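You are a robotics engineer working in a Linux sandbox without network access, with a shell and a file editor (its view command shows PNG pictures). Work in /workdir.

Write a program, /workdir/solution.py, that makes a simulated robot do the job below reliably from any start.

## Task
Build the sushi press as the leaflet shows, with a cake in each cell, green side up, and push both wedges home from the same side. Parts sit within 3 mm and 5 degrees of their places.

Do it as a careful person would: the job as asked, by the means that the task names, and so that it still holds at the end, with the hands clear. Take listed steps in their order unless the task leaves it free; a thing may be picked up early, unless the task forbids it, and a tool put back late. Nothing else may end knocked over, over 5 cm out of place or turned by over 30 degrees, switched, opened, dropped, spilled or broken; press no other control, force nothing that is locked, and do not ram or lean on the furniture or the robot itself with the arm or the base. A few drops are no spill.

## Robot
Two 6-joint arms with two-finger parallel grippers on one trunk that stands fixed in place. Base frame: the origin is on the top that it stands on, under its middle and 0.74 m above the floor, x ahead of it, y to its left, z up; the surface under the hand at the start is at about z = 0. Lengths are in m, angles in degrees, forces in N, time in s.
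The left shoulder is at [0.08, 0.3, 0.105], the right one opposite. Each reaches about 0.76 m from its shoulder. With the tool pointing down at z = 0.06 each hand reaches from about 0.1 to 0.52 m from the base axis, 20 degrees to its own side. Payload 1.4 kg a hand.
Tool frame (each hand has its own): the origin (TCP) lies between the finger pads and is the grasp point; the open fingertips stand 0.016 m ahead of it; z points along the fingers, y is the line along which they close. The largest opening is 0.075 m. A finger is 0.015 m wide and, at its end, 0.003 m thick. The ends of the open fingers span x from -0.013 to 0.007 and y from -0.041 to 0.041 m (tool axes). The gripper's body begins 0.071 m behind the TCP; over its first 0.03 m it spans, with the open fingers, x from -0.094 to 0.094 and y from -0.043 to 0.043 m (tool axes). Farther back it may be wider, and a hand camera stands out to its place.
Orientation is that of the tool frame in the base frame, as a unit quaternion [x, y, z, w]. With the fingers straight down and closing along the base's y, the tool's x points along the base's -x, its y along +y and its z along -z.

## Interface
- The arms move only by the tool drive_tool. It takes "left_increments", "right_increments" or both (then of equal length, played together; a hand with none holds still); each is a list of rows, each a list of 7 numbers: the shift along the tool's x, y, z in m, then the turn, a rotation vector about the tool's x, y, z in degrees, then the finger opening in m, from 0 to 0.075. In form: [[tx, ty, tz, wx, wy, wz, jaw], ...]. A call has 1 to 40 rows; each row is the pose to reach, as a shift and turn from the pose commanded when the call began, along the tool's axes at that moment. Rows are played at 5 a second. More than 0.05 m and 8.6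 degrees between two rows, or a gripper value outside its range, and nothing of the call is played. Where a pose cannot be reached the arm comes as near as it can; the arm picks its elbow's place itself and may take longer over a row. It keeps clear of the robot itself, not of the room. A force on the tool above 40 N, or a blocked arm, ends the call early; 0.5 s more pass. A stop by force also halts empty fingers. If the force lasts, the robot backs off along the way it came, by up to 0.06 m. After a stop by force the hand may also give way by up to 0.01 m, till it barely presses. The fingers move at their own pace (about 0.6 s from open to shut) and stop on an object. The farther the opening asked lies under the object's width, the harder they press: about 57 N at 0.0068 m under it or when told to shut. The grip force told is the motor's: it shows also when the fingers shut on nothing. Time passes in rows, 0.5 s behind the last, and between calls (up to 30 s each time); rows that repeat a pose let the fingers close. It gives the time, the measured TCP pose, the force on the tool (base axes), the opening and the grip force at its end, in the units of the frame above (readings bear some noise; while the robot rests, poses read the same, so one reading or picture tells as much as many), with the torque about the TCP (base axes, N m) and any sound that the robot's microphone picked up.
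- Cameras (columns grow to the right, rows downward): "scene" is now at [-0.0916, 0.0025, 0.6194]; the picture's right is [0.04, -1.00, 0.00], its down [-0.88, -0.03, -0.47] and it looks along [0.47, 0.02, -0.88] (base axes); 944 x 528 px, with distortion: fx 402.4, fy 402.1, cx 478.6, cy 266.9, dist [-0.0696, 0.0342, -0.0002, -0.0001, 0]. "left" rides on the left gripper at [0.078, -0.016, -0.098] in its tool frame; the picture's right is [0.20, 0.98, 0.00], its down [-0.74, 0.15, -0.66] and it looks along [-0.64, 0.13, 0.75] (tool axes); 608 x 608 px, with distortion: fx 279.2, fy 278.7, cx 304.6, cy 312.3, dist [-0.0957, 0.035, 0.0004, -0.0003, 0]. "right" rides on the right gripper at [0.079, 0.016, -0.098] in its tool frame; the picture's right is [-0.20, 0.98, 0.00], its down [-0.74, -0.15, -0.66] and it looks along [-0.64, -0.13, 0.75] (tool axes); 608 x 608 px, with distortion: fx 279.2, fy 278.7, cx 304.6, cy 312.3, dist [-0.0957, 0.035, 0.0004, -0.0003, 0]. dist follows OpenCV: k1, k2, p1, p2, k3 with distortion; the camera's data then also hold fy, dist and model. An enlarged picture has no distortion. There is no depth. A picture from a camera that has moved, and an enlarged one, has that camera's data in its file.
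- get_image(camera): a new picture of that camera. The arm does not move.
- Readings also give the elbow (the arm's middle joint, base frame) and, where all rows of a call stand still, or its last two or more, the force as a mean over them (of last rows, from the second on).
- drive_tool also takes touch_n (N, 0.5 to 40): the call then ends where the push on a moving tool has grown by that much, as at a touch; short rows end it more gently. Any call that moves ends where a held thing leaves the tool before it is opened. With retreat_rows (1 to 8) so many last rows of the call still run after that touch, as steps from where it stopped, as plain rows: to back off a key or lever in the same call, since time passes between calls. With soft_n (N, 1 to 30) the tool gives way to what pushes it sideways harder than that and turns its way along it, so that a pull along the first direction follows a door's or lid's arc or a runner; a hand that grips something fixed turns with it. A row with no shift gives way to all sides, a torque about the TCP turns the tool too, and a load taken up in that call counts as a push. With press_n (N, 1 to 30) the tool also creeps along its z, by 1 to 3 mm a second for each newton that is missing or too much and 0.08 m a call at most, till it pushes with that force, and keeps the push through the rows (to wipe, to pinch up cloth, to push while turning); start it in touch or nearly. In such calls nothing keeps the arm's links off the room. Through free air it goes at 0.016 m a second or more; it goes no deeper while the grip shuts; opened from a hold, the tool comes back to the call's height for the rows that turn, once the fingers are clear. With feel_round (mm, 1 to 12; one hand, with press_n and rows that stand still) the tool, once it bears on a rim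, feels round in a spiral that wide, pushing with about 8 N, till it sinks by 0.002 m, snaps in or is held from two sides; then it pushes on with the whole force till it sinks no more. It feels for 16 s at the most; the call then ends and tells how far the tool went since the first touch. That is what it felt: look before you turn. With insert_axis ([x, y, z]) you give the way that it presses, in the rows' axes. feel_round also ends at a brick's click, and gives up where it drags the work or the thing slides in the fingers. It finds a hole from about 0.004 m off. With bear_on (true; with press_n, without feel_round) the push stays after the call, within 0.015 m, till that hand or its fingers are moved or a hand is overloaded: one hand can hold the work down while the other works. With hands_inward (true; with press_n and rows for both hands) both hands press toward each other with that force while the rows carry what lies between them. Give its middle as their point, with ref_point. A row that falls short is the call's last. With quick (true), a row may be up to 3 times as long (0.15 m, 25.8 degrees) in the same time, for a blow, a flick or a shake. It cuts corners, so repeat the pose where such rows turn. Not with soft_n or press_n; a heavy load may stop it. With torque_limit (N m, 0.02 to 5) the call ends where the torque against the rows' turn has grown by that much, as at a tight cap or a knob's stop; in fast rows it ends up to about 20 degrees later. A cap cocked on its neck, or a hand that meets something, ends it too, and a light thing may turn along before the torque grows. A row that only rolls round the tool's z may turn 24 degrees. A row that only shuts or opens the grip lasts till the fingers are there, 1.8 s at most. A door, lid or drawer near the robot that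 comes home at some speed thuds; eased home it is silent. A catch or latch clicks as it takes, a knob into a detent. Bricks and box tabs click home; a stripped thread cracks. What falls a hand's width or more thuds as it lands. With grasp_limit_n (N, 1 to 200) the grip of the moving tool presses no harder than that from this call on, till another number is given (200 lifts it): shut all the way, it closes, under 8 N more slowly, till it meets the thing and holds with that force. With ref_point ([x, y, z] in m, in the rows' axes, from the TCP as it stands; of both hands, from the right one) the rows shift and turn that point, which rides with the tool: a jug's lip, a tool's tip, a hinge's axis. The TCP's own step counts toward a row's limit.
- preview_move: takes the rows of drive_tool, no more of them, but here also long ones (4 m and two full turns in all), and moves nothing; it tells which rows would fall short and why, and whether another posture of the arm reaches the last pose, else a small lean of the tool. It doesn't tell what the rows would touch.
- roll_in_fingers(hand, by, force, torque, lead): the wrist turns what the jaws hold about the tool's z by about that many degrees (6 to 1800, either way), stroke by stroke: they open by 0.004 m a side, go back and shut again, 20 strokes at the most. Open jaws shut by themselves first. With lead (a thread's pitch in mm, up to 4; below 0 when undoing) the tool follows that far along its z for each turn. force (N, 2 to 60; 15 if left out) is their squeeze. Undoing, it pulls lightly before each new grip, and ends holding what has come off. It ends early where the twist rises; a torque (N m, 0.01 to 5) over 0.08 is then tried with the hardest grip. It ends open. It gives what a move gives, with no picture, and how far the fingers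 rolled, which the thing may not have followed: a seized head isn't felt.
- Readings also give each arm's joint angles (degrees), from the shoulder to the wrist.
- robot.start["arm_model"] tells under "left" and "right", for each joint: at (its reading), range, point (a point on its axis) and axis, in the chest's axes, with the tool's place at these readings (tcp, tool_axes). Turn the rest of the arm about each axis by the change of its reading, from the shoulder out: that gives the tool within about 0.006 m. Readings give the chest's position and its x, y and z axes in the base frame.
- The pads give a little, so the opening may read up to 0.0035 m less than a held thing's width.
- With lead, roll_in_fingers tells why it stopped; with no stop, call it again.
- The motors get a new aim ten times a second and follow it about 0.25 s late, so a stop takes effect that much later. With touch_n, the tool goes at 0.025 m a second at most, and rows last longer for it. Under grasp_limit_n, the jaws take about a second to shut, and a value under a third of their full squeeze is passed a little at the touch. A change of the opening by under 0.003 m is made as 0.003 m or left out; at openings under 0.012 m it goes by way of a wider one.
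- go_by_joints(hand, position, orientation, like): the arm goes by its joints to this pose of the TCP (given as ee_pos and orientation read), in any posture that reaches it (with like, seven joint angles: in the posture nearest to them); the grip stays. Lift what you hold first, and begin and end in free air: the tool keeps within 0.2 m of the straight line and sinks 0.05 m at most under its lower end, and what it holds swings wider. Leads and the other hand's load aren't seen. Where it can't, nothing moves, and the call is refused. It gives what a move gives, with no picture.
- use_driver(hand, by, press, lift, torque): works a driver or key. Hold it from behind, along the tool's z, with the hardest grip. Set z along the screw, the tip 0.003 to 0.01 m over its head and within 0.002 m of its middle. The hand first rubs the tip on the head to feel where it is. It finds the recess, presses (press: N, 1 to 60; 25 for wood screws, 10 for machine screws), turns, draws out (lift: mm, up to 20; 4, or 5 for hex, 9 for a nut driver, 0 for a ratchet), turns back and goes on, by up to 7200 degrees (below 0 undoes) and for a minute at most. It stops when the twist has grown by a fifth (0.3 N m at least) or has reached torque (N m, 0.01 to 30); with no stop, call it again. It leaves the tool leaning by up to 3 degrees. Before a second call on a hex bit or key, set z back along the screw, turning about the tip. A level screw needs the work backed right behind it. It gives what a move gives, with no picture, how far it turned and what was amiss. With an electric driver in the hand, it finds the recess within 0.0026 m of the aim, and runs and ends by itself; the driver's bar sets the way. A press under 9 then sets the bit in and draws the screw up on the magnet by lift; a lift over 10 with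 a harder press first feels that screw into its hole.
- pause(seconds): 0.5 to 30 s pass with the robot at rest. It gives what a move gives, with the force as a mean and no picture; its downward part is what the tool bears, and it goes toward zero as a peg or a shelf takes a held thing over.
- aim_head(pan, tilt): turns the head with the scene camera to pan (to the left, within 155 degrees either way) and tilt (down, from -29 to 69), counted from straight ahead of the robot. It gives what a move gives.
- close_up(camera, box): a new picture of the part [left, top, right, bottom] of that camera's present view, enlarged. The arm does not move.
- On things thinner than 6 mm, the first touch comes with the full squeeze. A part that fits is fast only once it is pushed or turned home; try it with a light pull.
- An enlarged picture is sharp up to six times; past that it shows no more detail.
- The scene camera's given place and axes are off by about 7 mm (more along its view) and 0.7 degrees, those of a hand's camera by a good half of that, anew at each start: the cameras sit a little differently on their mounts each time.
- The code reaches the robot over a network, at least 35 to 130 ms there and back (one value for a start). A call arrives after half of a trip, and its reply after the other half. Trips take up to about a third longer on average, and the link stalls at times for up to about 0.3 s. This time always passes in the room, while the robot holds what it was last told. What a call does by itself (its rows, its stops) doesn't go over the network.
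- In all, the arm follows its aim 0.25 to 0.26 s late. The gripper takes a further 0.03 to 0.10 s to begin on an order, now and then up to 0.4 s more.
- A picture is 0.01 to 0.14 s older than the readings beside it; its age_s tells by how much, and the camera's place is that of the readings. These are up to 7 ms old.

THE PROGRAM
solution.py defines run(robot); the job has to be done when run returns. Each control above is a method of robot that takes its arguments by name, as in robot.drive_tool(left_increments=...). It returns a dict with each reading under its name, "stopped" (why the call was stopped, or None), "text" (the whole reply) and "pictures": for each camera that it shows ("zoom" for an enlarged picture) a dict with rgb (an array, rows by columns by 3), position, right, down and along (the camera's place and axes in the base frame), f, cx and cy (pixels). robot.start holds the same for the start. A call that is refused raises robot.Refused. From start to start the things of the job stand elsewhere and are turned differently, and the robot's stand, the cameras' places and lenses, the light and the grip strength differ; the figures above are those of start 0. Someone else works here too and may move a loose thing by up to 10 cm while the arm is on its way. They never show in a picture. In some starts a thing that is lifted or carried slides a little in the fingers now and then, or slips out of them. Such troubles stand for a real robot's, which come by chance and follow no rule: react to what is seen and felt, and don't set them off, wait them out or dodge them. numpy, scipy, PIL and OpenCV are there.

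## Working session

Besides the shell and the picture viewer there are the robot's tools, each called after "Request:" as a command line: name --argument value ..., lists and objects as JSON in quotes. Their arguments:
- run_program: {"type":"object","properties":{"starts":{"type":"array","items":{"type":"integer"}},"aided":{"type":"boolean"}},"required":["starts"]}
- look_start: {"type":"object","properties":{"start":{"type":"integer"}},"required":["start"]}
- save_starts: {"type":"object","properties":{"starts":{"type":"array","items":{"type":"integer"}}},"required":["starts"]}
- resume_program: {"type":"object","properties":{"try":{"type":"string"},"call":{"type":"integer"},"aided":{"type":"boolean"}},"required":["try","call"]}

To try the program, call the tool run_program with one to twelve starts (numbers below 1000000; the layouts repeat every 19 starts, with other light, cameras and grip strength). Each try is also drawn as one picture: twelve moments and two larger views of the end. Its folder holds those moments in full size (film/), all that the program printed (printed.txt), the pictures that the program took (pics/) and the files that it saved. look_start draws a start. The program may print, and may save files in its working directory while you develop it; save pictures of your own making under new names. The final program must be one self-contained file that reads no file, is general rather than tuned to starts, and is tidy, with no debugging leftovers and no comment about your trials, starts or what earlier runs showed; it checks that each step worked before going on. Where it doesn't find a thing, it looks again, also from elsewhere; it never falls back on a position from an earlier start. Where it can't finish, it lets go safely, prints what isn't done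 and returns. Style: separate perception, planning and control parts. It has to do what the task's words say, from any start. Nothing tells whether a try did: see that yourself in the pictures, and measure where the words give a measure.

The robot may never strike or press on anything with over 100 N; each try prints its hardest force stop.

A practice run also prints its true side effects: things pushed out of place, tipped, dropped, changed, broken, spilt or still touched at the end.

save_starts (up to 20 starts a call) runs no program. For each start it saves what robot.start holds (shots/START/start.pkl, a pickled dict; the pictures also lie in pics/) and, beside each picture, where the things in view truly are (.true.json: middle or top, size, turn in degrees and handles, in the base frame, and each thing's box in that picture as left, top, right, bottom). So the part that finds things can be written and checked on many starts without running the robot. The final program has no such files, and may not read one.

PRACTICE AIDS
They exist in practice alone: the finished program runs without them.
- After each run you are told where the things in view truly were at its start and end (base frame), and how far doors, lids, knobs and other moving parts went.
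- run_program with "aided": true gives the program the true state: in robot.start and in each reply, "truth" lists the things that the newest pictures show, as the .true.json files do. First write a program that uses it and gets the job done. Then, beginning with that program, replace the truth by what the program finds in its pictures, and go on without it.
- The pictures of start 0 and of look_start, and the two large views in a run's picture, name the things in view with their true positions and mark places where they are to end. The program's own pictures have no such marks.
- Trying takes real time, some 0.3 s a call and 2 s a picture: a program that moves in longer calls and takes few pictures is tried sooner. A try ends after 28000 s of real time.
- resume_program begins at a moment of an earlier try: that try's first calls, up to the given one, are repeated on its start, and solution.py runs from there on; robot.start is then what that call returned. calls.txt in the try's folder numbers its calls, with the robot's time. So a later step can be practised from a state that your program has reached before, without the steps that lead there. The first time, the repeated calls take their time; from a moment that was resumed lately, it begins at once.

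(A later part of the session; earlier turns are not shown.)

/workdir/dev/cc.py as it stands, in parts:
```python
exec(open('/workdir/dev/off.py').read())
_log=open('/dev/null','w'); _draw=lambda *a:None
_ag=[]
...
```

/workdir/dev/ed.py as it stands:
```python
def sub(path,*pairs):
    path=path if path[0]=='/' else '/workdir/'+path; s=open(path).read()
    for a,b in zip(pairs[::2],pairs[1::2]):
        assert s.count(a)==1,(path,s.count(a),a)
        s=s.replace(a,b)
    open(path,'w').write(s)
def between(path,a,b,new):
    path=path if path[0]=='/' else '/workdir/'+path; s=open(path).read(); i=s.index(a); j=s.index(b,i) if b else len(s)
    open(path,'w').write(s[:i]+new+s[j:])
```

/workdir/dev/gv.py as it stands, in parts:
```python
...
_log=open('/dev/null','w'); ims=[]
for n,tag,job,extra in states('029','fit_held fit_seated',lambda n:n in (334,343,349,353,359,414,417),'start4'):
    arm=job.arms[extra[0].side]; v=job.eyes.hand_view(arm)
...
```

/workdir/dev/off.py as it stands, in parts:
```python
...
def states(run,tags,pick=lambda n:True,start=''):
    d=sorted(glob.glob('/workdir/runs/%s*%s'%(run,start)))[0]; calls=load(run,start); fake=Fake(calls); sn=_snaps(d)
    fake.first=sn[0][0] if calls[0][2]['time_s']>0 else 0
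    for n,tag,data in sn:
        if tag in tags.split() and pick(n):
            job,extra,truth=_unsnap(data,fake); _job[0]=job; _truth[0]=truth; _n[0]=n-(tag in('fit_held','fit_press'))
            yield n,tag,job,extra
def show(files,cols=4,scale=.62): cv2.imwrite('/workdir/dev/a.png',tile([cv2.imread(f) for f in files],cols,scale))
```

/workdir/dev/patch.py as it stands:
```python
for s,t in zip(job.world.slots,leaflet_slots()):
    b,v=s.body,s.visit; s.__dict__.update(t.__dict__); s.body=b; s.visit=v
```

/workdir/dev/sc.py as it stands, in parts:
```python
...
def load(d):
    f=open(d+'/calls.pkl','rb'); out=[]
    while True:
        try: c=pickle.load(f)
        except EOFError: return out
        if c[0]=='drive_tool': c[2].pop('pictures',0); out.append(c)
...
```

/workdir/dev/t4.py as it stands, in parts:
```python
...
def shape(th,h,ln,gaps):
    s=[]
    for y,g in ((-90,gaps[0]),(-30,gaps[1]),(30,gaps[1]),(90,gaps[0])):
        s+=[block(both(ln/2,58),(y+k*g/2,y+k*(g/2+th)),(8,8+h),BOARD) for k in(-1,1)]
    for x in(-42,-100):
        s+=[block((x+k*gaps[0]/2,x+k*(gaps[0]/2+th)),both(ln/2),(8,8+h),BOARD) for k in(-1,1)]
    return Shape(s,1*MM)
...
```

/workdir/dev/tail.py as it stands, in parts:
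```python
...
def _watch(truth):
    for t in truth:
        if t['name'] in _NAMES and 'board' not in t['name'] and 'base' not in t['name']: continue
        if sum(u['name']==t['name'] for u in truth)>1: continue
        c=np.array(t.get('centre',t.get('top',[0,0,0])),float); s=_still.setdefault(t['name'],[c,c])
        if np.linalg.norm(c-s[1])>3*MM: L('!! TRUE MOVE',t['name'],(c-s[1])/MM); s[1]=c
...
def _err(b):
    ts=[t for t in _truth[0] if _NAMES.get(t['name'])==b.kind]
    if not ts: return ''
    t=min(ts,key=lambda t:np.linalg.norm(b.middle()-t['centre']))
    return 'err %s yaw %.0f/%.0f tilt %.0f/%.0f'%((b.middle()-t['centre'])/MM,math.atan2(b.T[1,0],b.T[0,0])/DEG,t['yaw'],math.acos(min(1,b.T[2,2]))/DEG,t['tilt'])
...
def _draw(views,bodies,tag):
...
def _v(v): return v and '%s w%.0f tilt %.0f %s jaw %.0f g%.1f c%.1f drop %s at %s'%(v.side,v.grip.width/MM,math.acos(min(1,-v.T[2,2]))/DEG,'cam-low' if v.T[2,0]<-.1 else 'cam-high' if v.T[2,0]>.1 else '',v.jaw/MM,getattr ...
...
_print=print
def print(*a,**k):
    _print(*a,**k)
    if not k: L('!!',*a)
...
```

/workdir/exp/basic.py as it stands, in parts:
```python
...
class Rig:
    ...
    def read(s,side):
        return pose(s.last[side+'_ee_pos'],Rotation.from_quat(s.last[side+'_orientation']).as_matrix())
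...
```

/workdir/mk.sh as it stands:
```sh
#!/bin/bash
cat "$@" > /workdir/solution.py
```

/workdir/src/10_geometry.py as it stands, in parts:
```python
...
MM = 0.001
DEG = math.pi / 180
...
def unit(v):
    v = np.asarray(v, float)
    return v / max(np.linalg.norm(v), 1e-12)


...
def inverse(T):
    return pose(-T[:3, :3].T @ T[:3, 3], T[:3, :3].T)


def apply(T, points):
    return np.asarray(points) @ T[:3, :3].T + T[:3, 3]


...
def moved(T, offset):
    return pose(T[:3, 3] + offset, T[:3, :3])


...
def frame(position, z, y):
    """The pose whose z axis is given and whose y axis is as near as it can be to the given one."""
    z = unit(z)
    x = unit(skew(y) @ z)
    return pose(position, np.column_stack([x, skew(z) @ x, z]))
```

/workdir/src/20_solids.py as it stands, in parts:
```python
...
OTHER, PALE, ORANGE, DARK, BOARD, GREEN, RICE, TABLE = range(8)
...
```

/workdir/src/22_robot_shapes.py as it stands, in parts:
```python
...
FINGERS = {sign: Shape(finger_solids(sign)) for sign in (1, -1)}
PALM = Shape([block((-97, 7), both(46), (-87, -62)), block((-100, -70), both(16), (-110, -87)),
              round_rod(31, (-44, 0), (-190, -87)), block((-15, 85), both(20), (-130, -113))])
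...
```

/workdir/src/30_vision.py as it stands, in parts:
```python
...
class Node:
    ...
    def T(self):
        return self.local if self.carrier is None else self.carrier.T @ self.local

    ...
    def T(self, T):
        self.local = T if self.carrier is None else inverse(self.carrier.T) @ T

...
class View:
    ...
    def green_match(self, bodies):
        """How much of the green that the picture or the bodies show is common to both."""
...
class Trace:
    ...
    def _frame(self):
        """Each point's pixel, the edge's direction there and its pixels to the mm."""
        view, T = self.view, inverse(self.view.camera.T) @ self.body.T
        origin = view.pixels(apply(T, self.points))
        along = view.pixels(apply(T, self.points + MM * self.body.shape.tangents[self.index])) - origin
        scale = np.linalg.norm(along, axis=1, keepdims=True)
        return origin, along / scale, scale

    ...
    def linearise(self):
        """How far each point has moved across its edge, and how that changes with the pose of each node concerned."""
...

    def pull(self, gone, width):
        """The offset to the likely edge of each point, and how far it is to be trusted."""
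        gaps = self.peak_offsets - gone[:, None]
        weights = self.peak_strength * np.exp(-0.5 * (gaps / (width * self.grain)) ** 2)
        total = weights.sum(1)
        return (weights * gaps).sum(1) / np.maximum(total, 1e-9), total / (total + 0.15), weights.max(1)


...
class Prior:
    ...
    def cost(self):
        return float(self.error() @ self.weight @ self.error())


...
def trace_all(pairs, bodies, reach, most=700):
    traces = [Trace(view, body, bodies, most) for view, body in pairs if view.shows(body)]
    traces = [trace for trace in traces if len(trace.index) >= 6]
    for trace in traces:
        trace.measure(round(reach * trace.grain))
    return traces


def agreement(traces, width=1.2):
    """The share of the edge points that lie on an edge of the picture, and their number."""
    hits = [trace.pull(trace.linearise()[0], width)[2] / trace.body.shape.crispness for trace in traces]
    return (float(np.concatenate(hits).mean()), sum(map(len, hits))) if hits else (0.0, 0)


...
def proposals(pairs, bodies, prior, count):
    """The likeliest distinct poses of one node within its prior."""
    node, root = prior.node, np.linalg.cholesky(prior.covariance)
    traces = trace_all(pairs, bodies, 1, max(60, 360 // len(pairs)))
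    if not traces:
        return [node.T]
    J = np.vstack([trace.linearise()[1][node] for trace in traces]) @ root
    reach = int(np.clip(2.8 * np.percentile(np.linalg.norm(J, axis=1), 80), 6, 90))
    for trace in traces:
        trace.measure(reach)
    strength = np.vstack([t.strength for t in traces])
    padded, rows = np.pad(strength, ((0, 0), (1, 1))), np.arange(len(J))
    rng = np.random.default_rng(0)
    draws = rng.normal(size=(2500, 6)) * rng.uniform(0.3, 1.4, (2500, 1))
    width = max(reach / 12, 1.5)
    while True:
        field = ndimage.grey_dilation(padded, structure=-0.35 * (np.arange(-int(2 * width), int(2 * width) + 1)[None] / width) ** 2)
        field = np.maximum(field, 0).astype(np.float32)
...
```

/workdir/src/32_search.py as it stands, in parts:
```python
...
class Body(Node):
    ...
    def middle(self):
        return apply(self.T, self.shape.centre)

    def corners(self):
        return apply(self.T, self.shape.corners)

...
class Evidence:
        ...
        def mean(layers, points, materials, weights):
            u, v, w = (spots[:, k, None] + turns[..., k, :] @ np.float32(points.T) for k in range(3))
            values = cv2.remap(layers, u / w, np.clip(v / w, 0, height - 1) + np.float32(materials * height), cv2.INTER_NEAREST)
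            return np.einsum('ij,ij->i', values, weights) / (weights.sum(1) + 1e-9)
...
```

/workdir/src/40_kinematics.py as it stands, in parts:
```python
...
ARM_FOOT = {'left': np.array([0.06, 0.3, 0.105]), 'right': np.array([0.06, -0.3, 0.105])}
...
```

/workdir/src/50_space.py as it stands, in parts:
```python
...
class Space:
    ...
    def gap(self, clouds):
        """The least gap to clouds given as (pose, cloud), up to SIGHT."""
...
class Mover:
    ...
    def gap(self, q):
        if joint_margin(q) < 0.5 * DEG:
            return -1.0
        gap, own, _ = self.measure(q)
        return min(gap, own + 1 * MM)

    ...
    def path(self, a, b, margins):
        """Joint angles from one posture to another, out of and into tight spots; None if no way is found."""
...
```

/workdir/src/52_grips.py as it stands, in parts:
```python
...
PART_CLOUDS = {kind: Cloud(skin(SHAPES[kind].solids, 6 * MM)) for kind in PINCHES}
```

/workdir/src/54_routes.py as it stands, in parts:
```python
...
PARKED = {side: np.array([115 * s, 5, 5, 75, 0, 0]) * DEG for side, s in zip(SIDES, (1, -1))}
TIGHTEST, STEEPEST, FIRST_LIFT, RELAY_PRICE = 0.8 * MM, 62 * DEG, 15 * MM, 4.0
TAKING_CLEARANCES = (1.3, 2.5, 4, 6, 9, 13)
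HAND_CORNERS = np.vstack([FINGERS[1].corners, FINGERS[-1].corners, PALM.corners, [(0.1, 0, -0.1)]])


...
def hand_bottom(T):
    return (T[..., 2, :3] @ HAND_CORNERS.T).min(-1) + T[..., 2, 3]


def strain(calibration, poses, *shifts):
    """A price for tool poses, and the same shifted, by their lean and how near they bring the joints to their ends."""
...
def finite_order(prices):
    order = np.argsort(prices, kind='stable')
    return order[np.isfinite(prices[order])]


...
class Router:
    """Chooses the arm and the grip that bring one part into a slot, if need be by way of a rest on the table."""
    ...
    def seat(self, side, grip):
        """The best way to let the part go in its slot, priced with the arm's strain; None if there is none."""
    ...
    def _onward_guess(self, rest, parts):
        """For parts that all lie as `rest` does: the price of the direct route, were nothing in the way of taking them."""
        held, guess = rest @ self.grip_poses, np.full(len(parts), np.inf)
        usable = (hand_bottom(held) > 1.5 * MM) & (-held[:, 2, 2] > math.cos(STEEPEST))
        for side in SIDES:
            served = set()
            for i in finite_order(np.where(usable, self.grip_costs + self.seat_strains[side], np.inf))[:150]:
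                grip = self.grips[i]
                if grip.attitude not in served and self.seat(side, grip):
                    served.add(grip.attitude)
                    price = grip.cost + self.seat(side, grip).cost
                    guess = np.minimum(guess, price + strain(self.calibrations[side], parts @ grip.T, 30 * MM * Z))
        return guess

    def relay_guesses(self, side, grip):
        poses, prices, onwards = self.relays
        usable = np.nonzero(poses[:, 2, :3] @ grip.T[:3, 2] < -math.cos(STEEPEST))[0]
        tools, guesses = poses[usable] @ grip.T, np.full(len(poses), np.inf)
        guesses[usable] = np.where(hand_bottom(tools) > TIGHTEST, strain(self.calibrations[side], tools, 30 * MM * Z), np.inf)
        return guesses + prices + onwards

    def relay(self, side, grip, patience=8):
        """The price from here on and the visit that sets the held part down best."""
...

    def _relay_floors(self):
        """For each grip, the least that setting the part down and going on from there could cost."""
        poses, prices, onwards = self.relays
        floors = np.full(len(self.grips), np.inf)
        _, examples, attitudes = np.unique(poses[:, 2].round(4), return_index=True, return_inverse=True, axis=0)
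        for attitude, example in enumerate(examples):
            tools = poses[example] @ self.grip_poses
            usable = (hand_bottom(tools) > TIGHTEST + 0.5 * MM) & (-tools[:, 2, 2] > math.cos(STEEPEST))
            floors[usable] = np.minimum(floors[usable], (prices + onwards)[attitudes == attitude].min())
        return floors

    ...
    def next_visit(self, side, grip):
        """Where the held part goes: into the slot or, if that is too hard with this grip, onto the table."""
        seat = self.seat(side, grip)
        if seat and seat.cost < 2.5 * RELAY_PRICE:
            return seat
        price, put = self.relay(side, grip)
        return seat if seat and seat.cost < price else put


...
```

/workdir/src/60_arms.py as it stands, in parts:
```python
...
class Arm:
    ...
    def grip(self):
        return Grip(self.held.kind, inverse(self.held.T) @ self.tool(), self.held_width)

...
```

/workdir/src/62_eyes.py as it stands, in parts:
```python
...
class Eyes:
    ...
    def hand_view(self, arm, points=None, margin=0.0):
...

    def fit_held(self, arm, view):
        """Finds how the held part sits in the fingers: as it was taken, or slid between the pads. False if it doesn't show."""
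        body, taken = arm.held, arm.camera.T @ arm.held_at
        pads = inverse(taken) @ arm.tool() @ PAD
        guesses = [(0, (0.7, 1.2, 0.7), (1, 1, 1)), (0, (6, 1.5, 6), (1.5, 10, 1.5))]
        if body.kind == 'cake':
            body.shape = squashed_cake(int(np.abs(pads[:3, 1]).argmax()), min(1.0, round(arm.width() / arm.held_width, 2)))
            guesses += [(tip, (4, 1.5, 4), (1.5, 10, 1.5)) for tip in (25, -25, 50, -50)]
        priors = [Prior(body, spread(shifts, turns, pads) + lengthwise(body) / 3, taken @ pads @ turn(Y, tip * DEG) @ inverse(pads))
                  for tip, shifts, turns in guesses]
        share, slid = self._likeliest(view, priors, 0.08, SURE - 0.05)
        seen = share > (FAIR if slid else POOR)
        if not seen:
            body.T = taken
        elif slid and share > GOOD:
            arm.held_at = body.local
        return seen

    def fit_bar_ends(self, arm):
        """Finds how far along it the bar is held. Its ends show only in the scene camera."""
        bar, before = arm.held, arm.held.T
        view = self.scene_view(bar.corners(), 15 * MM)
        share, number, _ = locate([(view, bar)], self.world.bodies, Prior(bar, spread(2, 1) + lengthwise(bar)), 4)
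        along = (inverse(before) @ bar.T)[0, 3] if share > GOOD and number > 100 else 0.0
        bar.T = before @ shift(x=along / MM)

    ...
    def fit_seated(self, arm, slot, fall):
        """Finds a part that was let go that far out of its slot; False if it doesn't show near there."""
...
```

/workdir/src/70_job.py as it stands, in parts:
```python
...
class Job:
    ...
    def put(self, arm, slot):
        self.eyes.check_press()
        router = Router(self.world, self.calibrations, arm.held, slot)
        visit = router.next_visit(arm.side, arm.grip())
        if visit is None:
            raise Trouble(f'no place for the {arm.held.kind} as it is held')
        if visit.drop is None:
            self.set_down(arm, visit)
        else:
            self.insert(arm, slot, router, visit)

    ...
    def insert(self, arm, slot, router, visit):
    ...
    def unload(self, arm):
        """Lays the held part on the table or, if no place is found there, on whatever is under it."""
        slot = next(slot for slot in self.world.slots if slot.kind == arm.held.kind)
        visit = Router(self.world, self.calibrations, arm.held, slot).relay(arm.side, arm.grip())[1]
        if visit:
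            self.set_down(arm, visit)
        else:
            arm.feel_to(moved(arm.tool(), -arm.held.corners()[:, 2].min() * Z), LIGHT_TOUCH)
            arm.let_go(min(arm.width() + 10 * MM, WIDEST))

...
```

View /workdir/dev/a.png

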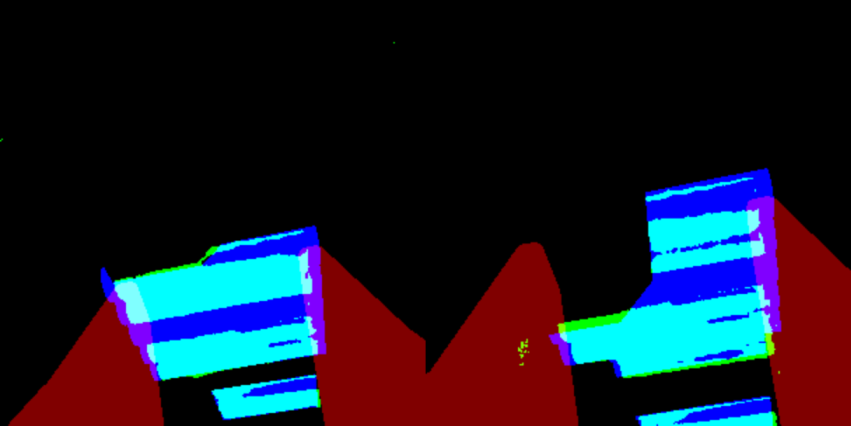

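```bash
cd /workdir && sed -i 's/bar.T = before @ shift(x=along \/ MM)/bar.T = before @ shift(x=along)/' src/62_eyes.py && for d in runs/02[2-9]* runs/034*; do c=$(grep -c "held.*w 4[0-9]" $d/dev.txt); [ $c -gt 0 ] && echo -n "$(basename $d):$c "; done; echo; cat > dev/cc2.py <<'EOF'
exec(open('/workdir/dev/off.py').read())
_log=open('/dev/null','w'); _draw=lambda *a:None
_ag=[]
_loc0=locate
def feats(view,body,bodies):
    tr=trace_all([(view,body)],bodies,4)
    if not tr: return [0]*6
    t=tr[0]; hit=t.pull(t.linearise()[0],1.2)[2]/0.8
    d=np.linalg.norm(t.origin[:,None]-t.origin[None],axis=2); sp=np.median(t._frame()[2])*2
    w=1/np.maximum(1,np.maximum(0,1-d/sp).sum(1))
    g=t.inner==GREEN
    return [(hit*w).sum()/w.sum(),w.sum(),(hit*w)[g].sum()/(w[g].sum()+1),w[g].sum(),(hit*w)[~g].sum()/(w[~g].sum()+1),w[~g].sum()]
def locate(pairs,bodies,prior,*a,**k):
    r=_loc0(pairs,bodies,prior,*a,**k)
    if isinstance(prior.node,Body): _ag.append([r[0],r[1],pairs[0][0].green_match(bodies),math.acos(min(1,prior.node.T[2,2]))/DEG,prior.cost()]+feats(pairs[0][0],prior.node,bodies)+list(prior.node.middle()/MM))
    return r
rows=[]
for run,start in [r.split('_') for r in sys.argv[2:]]:
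  try:
    for n,tag,job,extra in states(run,'fit_held fit_seated',start=start):
        arm=job.arms[extra[0].side]
        body=arm.held if tag=='fit_held' else extra[1].body
        if body.kind!='cake': continue
        del _ag[:]; t0=math.acos(min(1,body.T[2,2]))/DEG
        try:
            if tag=='fit_held': v=job.eyes.hand_view(arm,body.corners()); job.eyes.fit_held(arm,v)
            else: job.eyes.fit_seated(arm,*extra[1:])
        except AssertionError: continue
        if _err(body): rows.append((run,start,n,tag,int(_err(body).split('/')[-1]),t0,np.array(_ag)))
  except Exception as e: _print(run,start,repr(e)[:80])
pickle.dump(rows,open('/tmp/cc2_%s.pkl'%sys.argv[1],'wb')); _print(len(rows))
EOF
export OMP_NUM_THREADS=1 OPENBLAS_NUM_THREADS=1; (timeout 560 python3 dev/cc2.py a 034_start1 034_start2 034_start3 034_start4 027_start5 & timeout 560 python3 dev/cc2.py b 027_start6 029_start1 029_start3 029_start4 & wait)
```

```text
026_start2:10 027_start4:11 027_start5:12 027_start6:11 029_start1:5 029_start3:16 029_start4:33 034_start1:13 034_start2:9 034_start3:9 034_start4:11 
75
83
```

```bash
cd /workdir && cat > dev/cc3.py <<'EOF'
import pickle,numpy as np,sys
np.set_printoptions(precision=2,suppress=True,linewidth=200)
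rows=sum((pickle.load(open('/tmp/cc2_%s.pkl'%k,'rb')) for k in 'ab'),[])
for name,f in (('plain',lambda a:a[:,0]*a[:,1]/(a[:,1]+5)+a[:,2]),('dedupe',lambda a:a[:,5]*a[:,6]/(a[:,6]+5)+a[:,2]),('dedupe15',lambda a:a[:,5]*a[:,6]/(a[:,6]+15)+a[:,2]),('green only+',lambda a:a[:,7]*.7+a[:,9]*.3+a[:,2]),('cost',lambda a:a[:,5]*a[:,6]/(a[:,6]+5)+a[:,2]-0.004*a[:,4])):
  for tag in ('fit_held','fit_seated'):
    keep,move=[],[]
    for run,start,n,t,true,t0,a in rows:
        if t!=tag: continue
        s=f(a); ok=np.abs(a[:,3]-true)<7; same=ok&(np.linalg.norm(a[:,11:]-a[0,11:],axis=1)<4)
        if ok[0]:
            bad=np.abs(a[:,3]-true)>10
            if bad.any(): keep.append((round(s[bad].max()-s[0],2),run,start[5:],n))
        else: move.append((round(s[ok].max()-s[0],2) if ok.any() else None,round(s[ok].max()-s[~ok].max(),2) if ok.any() else None,round(a[0,0],2),true,n))
    print(name,tag,len(keep),'wrong beats first by',[(float(k[0]),)+k[1:] for k in sorted(keep)[::-1][:4]])
    print('     truly moved:',[tuple(None if x is None else float(x) for x in m) for m in move])
EOF
python3 dev/cc3.py
```

```text
plain fit_held 127 wrong beats first by [(0.43, '027', '5', 278), (0.28, '034', '1', 317), (0.11, '029', '4', 405), (0.11, '029', '4', 401)]
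     truly moved: [(0.04, 0.04, 0.69, 14.0, 324.0), (0.1, 0.05, 0.65, 20.0, 328.0), (0.53, 0.51, 0.5, 33.0, 336.0), (0.15, 0.15, 0.56, 10.0, 349.0), (-0.03, -0.05, 0.67, 15.0, 353.0), (0.21, 0.2, 0.66, 28.0, 359.0)]
plain fit_seated 25 wrong beats first by [(-0.06, '034', '1', 259), (-0.12, '034', '2', 373), (-0.14, '027', '5', 266), (-0.15, '029', '4', 417)]
     truly moved: []
dedupe fit_held 127 wrong beats first by [(0.45, '027', '5', 278), (0.11, '029', '4', 401), (0.1, '029', '4', 405), (0.05, '029', '3', 294)]
     truly moved: [(0.09, 0.09, 0.69, 14.0, 324.0), (0.16, 0.1, 0.65, 20.0, 328.0), (0.61, 0.61, 0.5, 33.0, 336.0), (0.19, 0.19, 0.56, 10.0, 349.0), (-0.08, -0.13, 0.67, 15.0, 353.0), (0.19, 0.16, 0.66, 28.0, 359.0)]
dedupe fit_seated 25 wrong beats first by [(-0.05, '034', '1', 259), (-0.1, '029', '4', 417), (-0.13, '034', '2', 373), (-0.13, '034', '2', 336)]
     truly moved: []
dedupe15 fit_held 127 wrong beats first by [(0.43, '027', '5', 278), (0.11, '029', '4', 401), (0.1, '029', '4', 405), (0.05, '029', '3', 294)]
     truly moved: [(0.08, 0.08, 0.69, 14.0, 324.0), (0.15, 0.09, 0.65, 20.0, 328.0), (0.63, 0.63, 0.5, 33.0, 336.0), (0.18, 0.18, 0.56, 10.0, 349.0), (-0.07, -0.12, 0.67, 15.0, 353.0), (0.19, 0.15, 0.66, 28.0, 359.0)]
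dedupe15 fit_seated 25 wrong beats first by [(-0.06, '034', '1', 259), (-0.1, '029', '4', 417), (-0.12, '034', '2', 373), (-0.12, '034', '2', 336)]
     truly moved: []
green only+ fit_held 127 wrong beats first by [(0.42, '027', '5', 278), (0.15, '034', '1', 317), (0.12, '029', '4', 401), (0.11, '029', '4', 405)]
     truly moved: [(0.1, 0.1, 0.69, 14.0, 324.0), (0.16, 0.09, 0.65, 20.0, 328.0), (0.53, 0.53, 0.5, 33.0, 336.0), (0.19, 0.19, 0.56, 10.0, 349.0), (-0.11, -0.14, 0.67, 15.0, 353.0), (0.21, 0.18, 0.66, 28.0, 359.0)]
green only+ fit_seated 25 wrong beats first by [(-0.01, '029', '4', 417), (-0.04, '034', '3', 286), (-0.04, '034', '2', 373), (-0.05, '034', '1', 259)]
     truly moved: []
cost fit_held 127 wrong beats first by [(0.47, '027', '5', 278), (0.13, '029', '4', 405), (0.13, '029', '4', 401), (0.1, '029', '3', 294)]
     truly moved: [(0.08, 0.08, 0.69, 14.0, 324.0), (0.2, 0.1, 0.65, 20.0, 328.0), (0.58, 0.58, 0.5, 33.0, 336.0), (0.19, 0.19, 0.56, 10.0, 349.0), (-0.03, -0.13, 0.67, 15.0, 353.0), (0.18, 0.14, 0.66, 28.0, 359.0)]
cost fit_seated 25 wrong beats first by [(-0.09, '034', '1', 259), (-0.14, '034', '3', 286), (-0.14, '029', '4', 417), (-0.15, '034', '2', 373)]
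     truly moved: []
```

```bash
cd /workdir && cat > /tmp/e.py <<'EOF'
import sys; sys.path.insert(0,'dev')
from ed import *
sub('src/30_vision.py',
'''    hits = [trace.pull(trace.linearise()[0], width)[2] / trace.body.shape.crispness for trace in traces]
    return (float(np.concatenate(hits).mean()), sum(map(len, hits))) if hits else (0.0, 0)
''','''    if not traces:
        return 0.0, 0
    hits = np.concatenate([trace.pull(trace.linearise()[0], width)[2] / trace.body.shape.crispness for trace in traces])
    weights = np.concatenate([trace.weights() for trace in traces])
    return float(hits @ weights / weights.sum()), round(weights.sum())
''',
'''    def pull(self, gone, width):''','''    def weights(self):
        """What each point counts. The edges of a cake's stalks may show one upon another, and then count once."""
        if self.body.kind != 'cake':
            return np.ones(len(self.index))
        spacing = 2 * np.median(self._frame()[2])
        return 1 / np.maximum(1 - np.linalg.norm(self.origin[:, None] - self.origin, axis=2) / spacing, 0).sum(1)

    def pull(self, gone, width):''')
EOF
python3 /tmp/e.py; grep -n "held" runs/027_start5/dev.txt | grep "#27[0-9] " | cut -c1-170; cat > dev/q.py <<'EOF'
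exec(open('/workdir/dev/off.py').read())
_loc0=locate
def locate(pairs,bodies,prior,*a,**k):
    r=_loc0(pairs,bodies,prior,*a,**k)
    _print('   %.2f/%d green %.2f tilt %.0f'%(r[0],r[1],pairs[0][0].green_match(bodies),math.acos(min(1,prior.node.T[2,2]))/DEG),prior.node.middle()/MM)
    return r
for run,start,k in (('027','start5',278),('029','start4',401)):
  for n,tag,job,extra in states(run,'fit_held',lambda n:n==k,start):
    arm=job.arms[extra[0].side]; v=job.eyes.hand_view(arm,arm.held.corners()); _draw([v],[arm.held],'before')
    job.eyes.fit_held(arm,v)
show(sorted(glob.glob('/tmp/off/ov/*')),4,.7)
EOF
python3 dev/q.py
```

```text
264: 341  514 #277       drive right 3 [ -3.7  -0.1 -14. ] {} F [-0.8 -0.4 -1.1] w 38.2 stopped in row 3 (right hand): the held thing left the tool; the comma  
265: 342  515 #278     held True 0.65/194 moved [ 3.5 -0.9 15.6  0.4  0.1  0.4] w 38.2 err [-8.5 -2.5  1.7] yaw 151/-28 tilt 1/0
   0.30/154 green 0.33 tilt 1 [ 228.3 -289.5   42. ]
   0.70/156 green 0.72 tilt 6 [ 220.1 -285.9   32.2]
   0.53/145 green 0.41 tilt 27 [ 220.4 -282.6   38.4]
   0.50/132 green 0.59 tilt 30 [ 227.3 -290.5   38.8]
   0.16/78 green 0.07 tilt 45 [ 218.3 -282.9   49.9]
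   0.40/147 green 0.56 tilt 55 [ 236.4 -295.    30.5]
   2  515 #278     held True 0.40/147 moved [ 8.4  0.1  7.7 -0.1  5.8 -0.1] w 38.2 err [-14.9   2.1   9.2] yaw 152/-28 tilt 6/0
   0.46/161 green 0.60 tilt 2 [384.4 -53.7  89.6]
   0.64/150 green 0.75 tilt 1 [384.5 -55.2  85.2]
   0.48/66 green 0.50 tilt 41 [384.6 -69.1  86.3]
   0.54/111 green 0.63 tilt 25 [384.1 -55.3  82.9]
   0.44/86 green 0.31 tilt 66 [384.5 -65.3  87.4]
   0.45/140 green 0.57 tilt 45 [384.2 -53.1  89.8]
   5  895 #401     held True 0.45/140 moved [1.2 0.  2.4 0.4 0.7 0.1] w 49.5 err [ 4.5 -0.2 -0.8] yaw -92/88 tilt 1/0
```

View /workdir/dev/a.png

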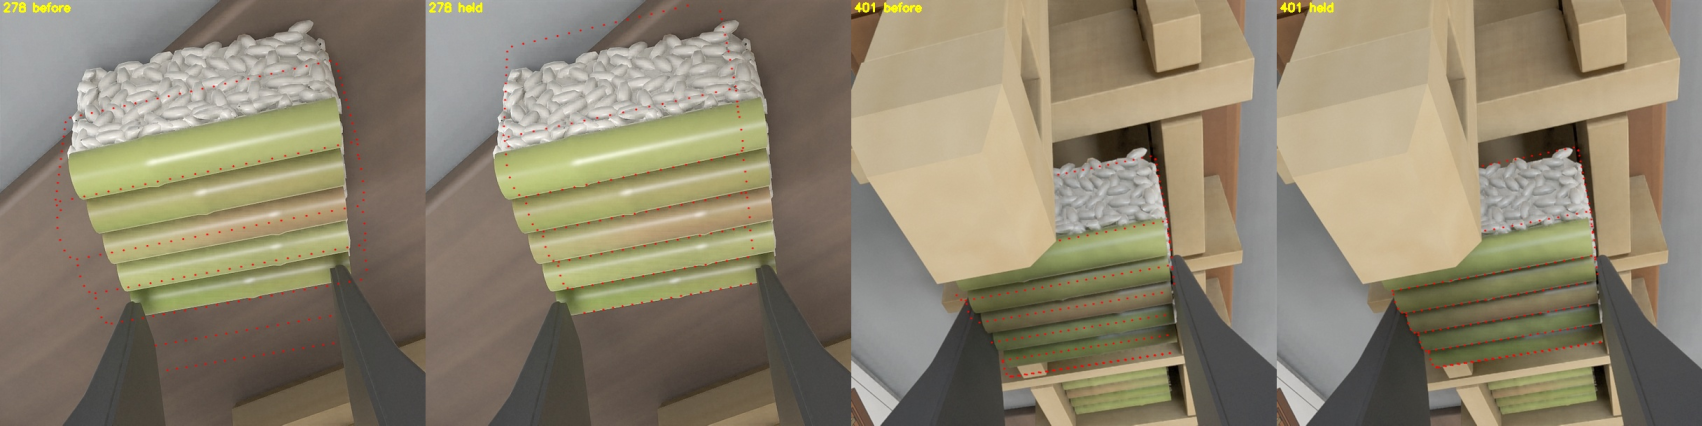

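```bash
cd /workdir && cat src/22_robot_shapes.py; sed -n 1,194p src/50_space.py
```

```text
# ======================================================================================
# Perception: the robot's own shape (mm, in the frames of its links)
# ======================================================================================
def skin(solids, spacing):
    """Points over the surface of solids."""
    points = []
    for solid in solids:
        for a, b, c in solid.facets:
            n = math.ceil(max(np.linalg.norm(e) for e in (b - a, c - b, a - c)) / spacing * 1.5)
            i, j = np.triu_indices(n + 1)
            points.append(a + np.outer(i / n, b - a) + np.outer((j - i) / n, c - a))
    points = np.vstack(points)
    first = np.unique(np.round(points / spacing), axis=0, return_index=True)[1]
    return np.vstack([points[first]] + [solid.corners for solid in solids])


def finger_solids(sign):
    """A finger whose pad lies in the plane y = 0."""
    layers = [((-4, 7), 3, 16), ((-18, 7), 7, 0), ((-39, 7), 14, -20), ((-60, 7), 21, -35),
              ((-97, 7), 28, -49), ((-97, 7), 28, -70)]
    layers = [(xs, (0, sign * thickness), z) for xs, thickness, z in layers]
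    return [loft(layers[:3]), loft(layers[2:4]), loft(layers[3:])]


def round_rod(radius, centre, zs):
    return Solid([(centre[0] + radius * math.cos(a), centre[1] + radius * math.sin(a), z)
                  for a in (np.arange(8) + 0.5) * math.pi / 4 for z in zs])


FINGERS = {sign: Shape(finger_solids(sign)) for sign in (1, -1)}
PALM = Shape([block((-97, 7), both(46), (-87, -62)), block((-100, -70), both(16), (-110, -87)),
              round_rod(31, (-44, 0), (-190, -87)), block((-15, 85), both(20), (-130, -113))])
CAMERA_BODY = Shape([block(both(22), both(22), (-28, -1))])
LINKS = {0: Shape([round_rod(42, (0, 0), (-105, -45)), block((-35, 55), both(42), (-45, 35))]),
         1: Shape([block(both(33), both(36), (30, 70)), block(both(27), both(28), (70, 190)),
                   block(both(36), both(42), (190, 302))]),
         2: Shape([block((-40, 75), both(48), (-40, 95)), block((70, 285), both(38), (25, 95))]),
         3: Shape([block((-35, 110), both(36), (-35, 100))])}
ROBOT_STAND = Shape([round_rod(56, (0, 0), (0, 60)), loft([(both(35), both(35), 60), ((-140, 10), both(60), 700)])]
                    + [block((22, 98), both(102, y), (0, 7)) for y in (300, -300)])



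# ======================================================================================
# Planning: clearance and paths
# ======================================================================================
SIGHT = 30 * MM
CARRY_HEIGHT = 60 * MM


class Cloud:
    """Points that ride on a moving frame, the room that they need, and a ball round them."""

    def __init__(self, points, room=0.0):
        self.points, self.room = np.asarray(points, np.float32), room
        self.centre = (self.points.min(0) + self.points.max(0)) / 2
        self.radius = float(np.linalg.norm(self.points - self.centre, axis=1).max())


FINGER_CLOUDS = {sign: [Cloud(skin(shape.solids[:1], 4 * MM)), Cloud(skin(shape.solids[1:], 8 * MM), 1.5 * MM)]
                 for sign, shape in FINGERS.items()}
PALM_CLOUD, CAMERA_CLOUD = Cloud(skin(PALM.solids, 12 * MM), 3 * MM), Cloud(skin(CAMERA_BODY.solids, 8 * MM), 4 * MM)
LINK_CLOUDS = {k: Cloud(skin(shape.solids, 25 * MM), 6 * MM) for k, shape in LINKS.items() if k >= 2}


class Space:
    """Obstacles as convex solids. Gaps are measured to their faces' planes, so they err on the safe side."""

    def __init__(self, nodes):
        most = max(node.shape.planes.shape[1] for node in nodes)
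        stack = []
        for node in nodes:
            planes = node.shape.planes @ inverse(node.T)
            stack.append(np.concatenate([planes] + [planes[:, :1]] * (most - planes.shape[1]), 1))
        self.planes = np.concatenate(stack).transpose(1, 0, 2).astype(np.float32)

    def gap(self, clouds):
        """The least gap to clouds given as (pose, cloud), up to SIGHT."""
        centres = np.array([T[:3, :3] @ cloud.centre + T[:3, 3] for T, cloud in clouds], np.float32)
        rough = (self.planes[..., :3] @ centres.T + self.planes[..., 3:]).max(0)
        least = SIGHT
        for (T, cloud), gaps in zip(clouds, rough.T):
            near = np.nonzero(gaps < cloud.radius + cloud.room + least)[0]
            if len(near):
                planes = self.planes[:, near] @ T.astype(np.float32)
                least = min(least, float((planes[..., :3] @ cloud.points.T + planes[..., 3:]).max(0).min()) - cloud.room)
        return least


def hand_frames(T, jaw, mount):
    """Poses of the two fingers, the palm and the camera."""
    return T @ shift(y=jaw / 2), T @ shift(y=-jaw / 2), T, T @ mount


def hand_nodes(T, jaw, mount):
    return [Node(*pair) for pair in zip(hand_frames(T, jaw, mount), (FINGERS[1], FINGERS[-1], PALM, CAMERA_BODY))]


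def hand_clouds(T, jaw, mount):
    plus, minus, palm, camera = hand_frames(T, jaw, mount)
    return ([(plus, c) for c in FINGER_CLOUDS[1]] + [(minus, c) for c in FINGER_CLOUDS[-1]]
            + [(palm, PALM_CLOUD), (camera, CAMERA_CLOUD)])


def lowest(clouds):
    return min(float((cloud.points @ T[2, :3]).min() + T[2, 3]) for T, cloud in clouds)


OWN_LINKS = {k: Space([Node(np.eye(4), LINKS[k])]) for k in (0, 1)}
OWN_LINKS[2] = Space([Node(np.eye(4), Shape([block((-40, 190), both(45), (0, 95))]))])


class Mover:
    """One arm, with its jaws at some opening and perhaps a load, among obstacles."""

    def __init__(self, calibration, space, jaw, load=None):
        self.calibration, self.space, self.jaw, self.load = calibration, space, jaw, load
        self.mount = calibration.mount()

    def clouds(self, T):
        carried = [(T @ self.load[0], self.load[1])] if self.load else []
        return hand_clouds(T, self.jaw, self.mount) + carried

    def measure(self, q):
        """The least gap to the obstacles, to the arm itself, and the height of the hand's lowest point."""
        links = self.calibration.links(q)
        clouds = self.clouds(links[-1])
        gap = self.space.gap(clouds + [(links[k], cloud) for k, cloud in LINK_CLOUDS.items()])
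        own = SIGHT
        for k, space in OWN_LINKS.items():
            back = inverse(links[k])
            own = min(own, space.gap([(back @ T, cloud) for T, cloud in clouds]))
        return gap, own, lowest(clouds)

    def gap(self, q):
        if joint_margin(q) < 0.5 * DEG:
            return -1.0
        gap, own, _ = self.measure(q)
        return min(gap, own + 1 * MM)

    def is_free(self, q, margin):
        if joint_margin(q) < 1.5 * DEG:
            return False
        gap, own, height = self.measure(q)
        return gap >= margin and own >= 4 * MM and height >= CARRY_HEIGHT

    def straight(self, A, B, step=8 * MM):
        """Joint angles along the tool's straight way; None where that leaves the arm's range."""
        qs = self.calibration.rough_joints(np.array([A] + line(A, B, step, 3 * DEG)))
        if joint_margin(qs).min() < 0.5 * DEG or np.abs(np.diff(qs, axis=0)).max() > 15 * DEG:
            return None
        return qs

    def way_out(self, q, margin):
        """A short straight way from a tight spot into free air, as joint angles; None if there is none."""
        if self.is_free(q, margin):
            return [q]
        T = self.calibration.links(q)[-1]
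        home = unit((ARM_FOOT[self.calibration.side] - T[:3, 3]) * (1, 1, 0))
        tight = min(self.gap(q) - 0.7 * MM, 4 * MM)
        options = [(up + 0.8 * abs(back) + 0.9 * abs(front) + 0.0012 * lean, up, back, front, lean)
                   for up in (0, 0.015, 0.03, 0.05, 0.075, 0.1) for back in (0, 0.03, 0.07, 0.12, -0.04)
                   for front in (0, 0.04, 0.09) for lean in (0, 12, 25)]
        for _, up, back, front, lean in sorted(options)[1:]:
            end = pose(T[:3, 3] + up * Z + back * home - front * X, rotation(np.cross(Z, home) * lean * DEG) @ T[:3, :3])
            if self.is_free(self.calibration.rough_joints(end), margin):
                qs = self.straight(T, end)
                if qs is not None and all(self.gap(step) >= tight for step in qs[1:]):
                    return [q] + list(qs[1:])
        return None

    def sweeps_free(self, a, b, margin):
        count = math.ceil(travel(a, b) / (1.6 * margin))
        order = sorted(range(1, count), key=lambda i: -(i & -i))
        return all(self.is_free(a + (b - a) * i / count, margin) for i in order)

    def connect(self, a, b, margin, tries=400):
        """A path between two free postures: straight in the joints, else by two random trees; shortened."""
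        if self.sweeps_free(a, b, margin):
            return [a, b]
        rng = np.random.default_rng(1)
        trees = [[(a, None)], [(b, None)]]
        for attempt in range(tries):
            grown, other = trees[attempt % 2], trees[1 - attempt % 2]
            width = min(1.0, 0.3 + attempt / 60) * np.array([25, 30, 30, 35, 30, 40]) * DEG
            goal = np.clip(a + (b - a) * rng.random() + rng.normal(size=6) * width - np.array([0, 12, 0, 10, 0, 0]) * DEG,
                           JOINT_LOW + 3 * DEG, JOINT_HIGH - 3 * DEG)
            near = min(grown, key=lambda node: travel(node[0], goal))
            goal = near[0] + (goal - near[0]) * min(1.0, 0.25 / travel(near[0], goal))
            if not (self.is_free(goal, margin) and self.sweeps_free(near[0], goal, margin)):
                continue
            grown.append((goal, near))
            for mate in sorted(other, key=lambda node: travel(node[0], goal))[:2]:
                if self.sweeps_free(goal, mate[0], margin):
                    path = branch(grown[-1])[::-1] + branch(mate)
                    return self.shorten(path if attempt % 2 == 0 else path[::-1], margin, rng)
        return None

    def shorten(self, path, margin, rng):
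        for _ in range(25):
            i, j = sorted(rng.choice(len(path) - 1, 2, replace=False))
            a, b = (path[k] + (path[k + 1] - path[k]) * rng.random() for k in (i, j))
            if self.sweeps_free(a, b, margin):
                path = path[:i + 1] + [a, b] + path[j + 1:]
        return path

    def path(self, a, b, margins):
        """Joint angles from one posture to another, out of and into tight spots; None if no way is found."""
        for margin in margins:
            leave, enter = self.way_out(a, margin), self.way_out(b, margin)
            middle = leave and enter and self.connect(leave[-1], enter[-1], margin)
            if middle:
                return leave[:-1] + middle + enter[-2::-1]
        return None

    def viewpoints(self, target, reaches, hiders, count):
        """Free postures in which the hand's camera sees a point, above the fingers in its picture."""
        rng = np.random.default_rng(2)
        angles = rng.uniform((-180, 125, -180), (180, 178, 180), (3000, 3))
        cameras = np.tile(np.eye(4), (len(angles), 1, 1))
        cameras[:, :3, :3] = Rotation.from_euler('ZYZ', angles, degrees=True).as_matrix()
        cameras[:, :3, 3] = target - cameras[:, :3, 2] * rng.uniform(*reaches, (len(angles), 1))
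        qs = self.calibration.rough_joints(cameras @ turn(X, -20 * DEG) @ inverse(self.mount))
        fit = joint_margin(qs) > 6 * DEG
        return list(itertools.islice((q for q, T in zip(qs[fit], cameras[fit])
                                      if in_sight(T[:3, 3], target[None], hiders, 0.0)[0] and self.is_free(q, 26 * MM)), count))


def travel(a, b):
    """About how far the hand's farthest point goes between two postures."""
    return float(np.linalg.norm((b - a) * (0.5, 0.45, 0.4, 0.27, 0.2, 0.16))) + 1e-9


def branch(node):
    return [node[0]] + (branch(node[1]) if node[1] else [])
```

```bash
cd /workdir && cat > /tmp/e.py <<'EOF'
import sys; sys.path.insert(0,'dev')
from ed import *
sub('src/54_routes.py',
'''HAND_CORNERS = np.vstack([FINGERS[1].corners, FINGERS[-1].corners, PALM.corners, [(0.1, 0, -0.1)]])
''','''CAMERA_CORNERS = MM * np.array([(x, y, z) for x, z in ((103, -81), (122, -104)) for y in (-40, 40)])
HAND_CORNERS = np.vstack([FINGERS[1].corners, FINGERS[-1].corners, PALM.corners, CAMERA_CORNERS])
''',
'''        guesses[usable] = np.where(hand_bottom(tools) > TIGHTEST, strain(self.calibrations[side], tools, 30 * MM * Z), np.inf)
''','''        guesses[usable] = np.where(hand_bottom(tools) > LOWEST, strain(self.calibrations[side], tools, 30 * MM * Z), np.inf)
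''',
'''(hand_bottom(tools) > TIGHTEST + 0.5 * MM)''','''(hand_bottom(tools) > LOWEST)''',
'''(hand_bottom(held) > 1.5 * MM)''','''(hand_bottom(held) > LOWEST)''',
'''TIGHTEST, STEEPEST, FIRST_LIFT, RELAY_PRICE = 0.8 * MM, 62 * DEG''','''TIGHTEST, LOWEST, STEEPEST, FIRST_LIFT, RELAY_PRICE = 0.8 * MM, 1.3 * MM, 62 * DEG''',
'''    def _relay_floors(self):''','''    def lay_aside(self, side, grip):
        """For a part that sits too askew in the fingers to be set down level: a visit that lowers it to the table as it is."""
        poses, prices, _ = self.relays
        for spot in poses[finite_order(prices)[::40][:60], :3, 3]:
            tool = frame(spot, -Z, unit(np.cross(-Z, ARM_FOOT[side] - spot)))
            part = tool @ inverse(grip.T)
            part = moved(part, -min(apply(part, self.body.shape.corners)[:, 2].min(), hand_bottom(tool) - 4 * MM) * Z)
            roomy = self.spaces[side].gap([(moved(part, 12 * MM * Z), PART_CLOUDS[self.body.kind])]) > 10 * MM
            visit = roomy and self.visit(side, grip, part, (3, 5, 8))
            if visit:
                return visit
        return None

    def _relay_floors(self):''',
'''        return seat if seat and seat.cost < price else put
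''','''        return seat if seat and seat.cost < price else put or self.lay_aside(side, grip)
''')
sub('src/70_job.py',
'''        visit = Router(self.world, self.calibrations, arm.held, slot).relay(arm.side, arm.grip())[1]
''','''        router = Router(self.world, self.calibrations, arm.held, slot)
        visit = router.relay(arm.side, arm.grip())[1] or router.lay_aside(arm.side, arm.grip())
''')
EOF
python3 /tmp/e.py; cat > dev/q2.py <<'EOF'
exec(open('/workdir/dev/off.py').read())
for n,tag,job,extra in states('034','put',lambda n:n==318,'start1'):
    arm=job.arms[extra[0].side]; slot=extra[1]; g=arm.grip()
    r=Router(job.world,job.calibrations,arm.held,slot); _print(_v(r.relay(arm.side,g)[1])); _print(_v(r.lay_aside(arm.side,g)))
EOF
python3 dev/q2.py; grep "!!\|PICK\|PUT" runs/034_start3/dev.txt | cut -c1-150 | tail -22
```

```text
right w50 tilt 34 cam-high jaw 66 g0.0 c0.0 drop None at [134.6 -54.5  30.8]
right w50 tilt 0  jaw 66 g0.0 c0.0 drop None at [195.   12.   44.6]
 882  812 #358 PUT right w30 tilt 30 cam-low jaw 46 g0.0 c0.6 drop None at [160.1   6.5  20.7]
 895  830 #369 PICK bar right w30 tilt 30 cam-low jaw 48 g1.4 c0.0 drop None at [159.9   1.3  22.6] 
 909  844 #382 PUT right w30 tilt 30 cam-low jaw 40 g0.0 c0.6 drop 0.0 at [373.9  -2.  118.1]
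 943  863 #391 PICK left wedge left w20 tilt 47 cam-low jaw 28 g4.7 c3.6 drop None at [627.2 605.6  22.5] [ 7.3 25.7]
 976  901 #400 PICK left wedge left w14 tilt 15 cam-low jaw 26 g0.7 c0.4 drop None at [225.   8.  22.] 
 997  938 #414 PUT left w14 tilt 15 cam-low jaw 24 g0.0 c0.2 drop 0.0035 at [342.3 128.2 130.9]
1026  956 #425 PICK right wedge None None
1026  956 #425 !! right wedge: no wedge can be taken.
1084 1011 #443 PICK right wedge right w8 tilt 22 cam-high jaw 34 g1.6 c0.1 drop None at [ 182.2 -396.1   29.6] 
1103 1035 #455 PUT right w8 tilt 49 cam-low jaw 24 g0.0 c0.1 drop None at [190.7   0.2  40.2]
1123 1060 #467 PICK right wedge left w8 tilt 60 cam-low jaw 26 g2.6 c0.4 drop None at [199.8  17.7  57.3] 
1135 1081 #473 !! TRUE MOVE blue tea bowl [-96. -32.   0.]
1150 1095 #476 PICK right wedge right w8 tilt 61 cam-low jaw 26 g2.6 c0.6 drop None at [188.4  -0.9  57.2] 
1164 1120 #482 !! TRUE MOVE blue tea bowl [96. 32.  0.]
1180 1145 #494 PUT right w8 tilt 31 cam-high jaw 24 g0.0 c0.4 drop None at [207.3  21.3  19.9]
1193 1164 #502 PICK right wedge right w14 tilt 0  jaw 32 g1.1 c0.0 drop None at [250.4  -2.9  27. ] 
1206 1181 #515 PUT right w14 tilt 1  jaw 24 g0.0 c1.3 drop 0.0035 at [ 342.4 -115.6  136.3]
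1262 1256 #550 !! TRUE MOVE blue tea bowl [-96. -32.   0.]
1303 1330 #593 !! TRUE MOVE blue tea bowl [96. 32.  0.]
1312 1353 #597 !! The press is built.
1313 1353 #598 !! TRUE MOVE blue tea bowl [-96. -32.   0.]
1313 1353 #598 !! JUDGE OK wedges -0.8 0.2 {'blue tea bowl': [-96.0, -32.0, 0.0]}
```

```bash
cd /workdir && sed -i "s/if sum(u\['name'\]==t\['name'\] for u in truth)>1: continue/if 'bowl' in t['name']: continue/" dev/tail.py && ./mk.sh src/*.py dev/tail.py && python3 -c "import ast;ast.parse(open('solution.py').read())"
```

```text
(no output)
```

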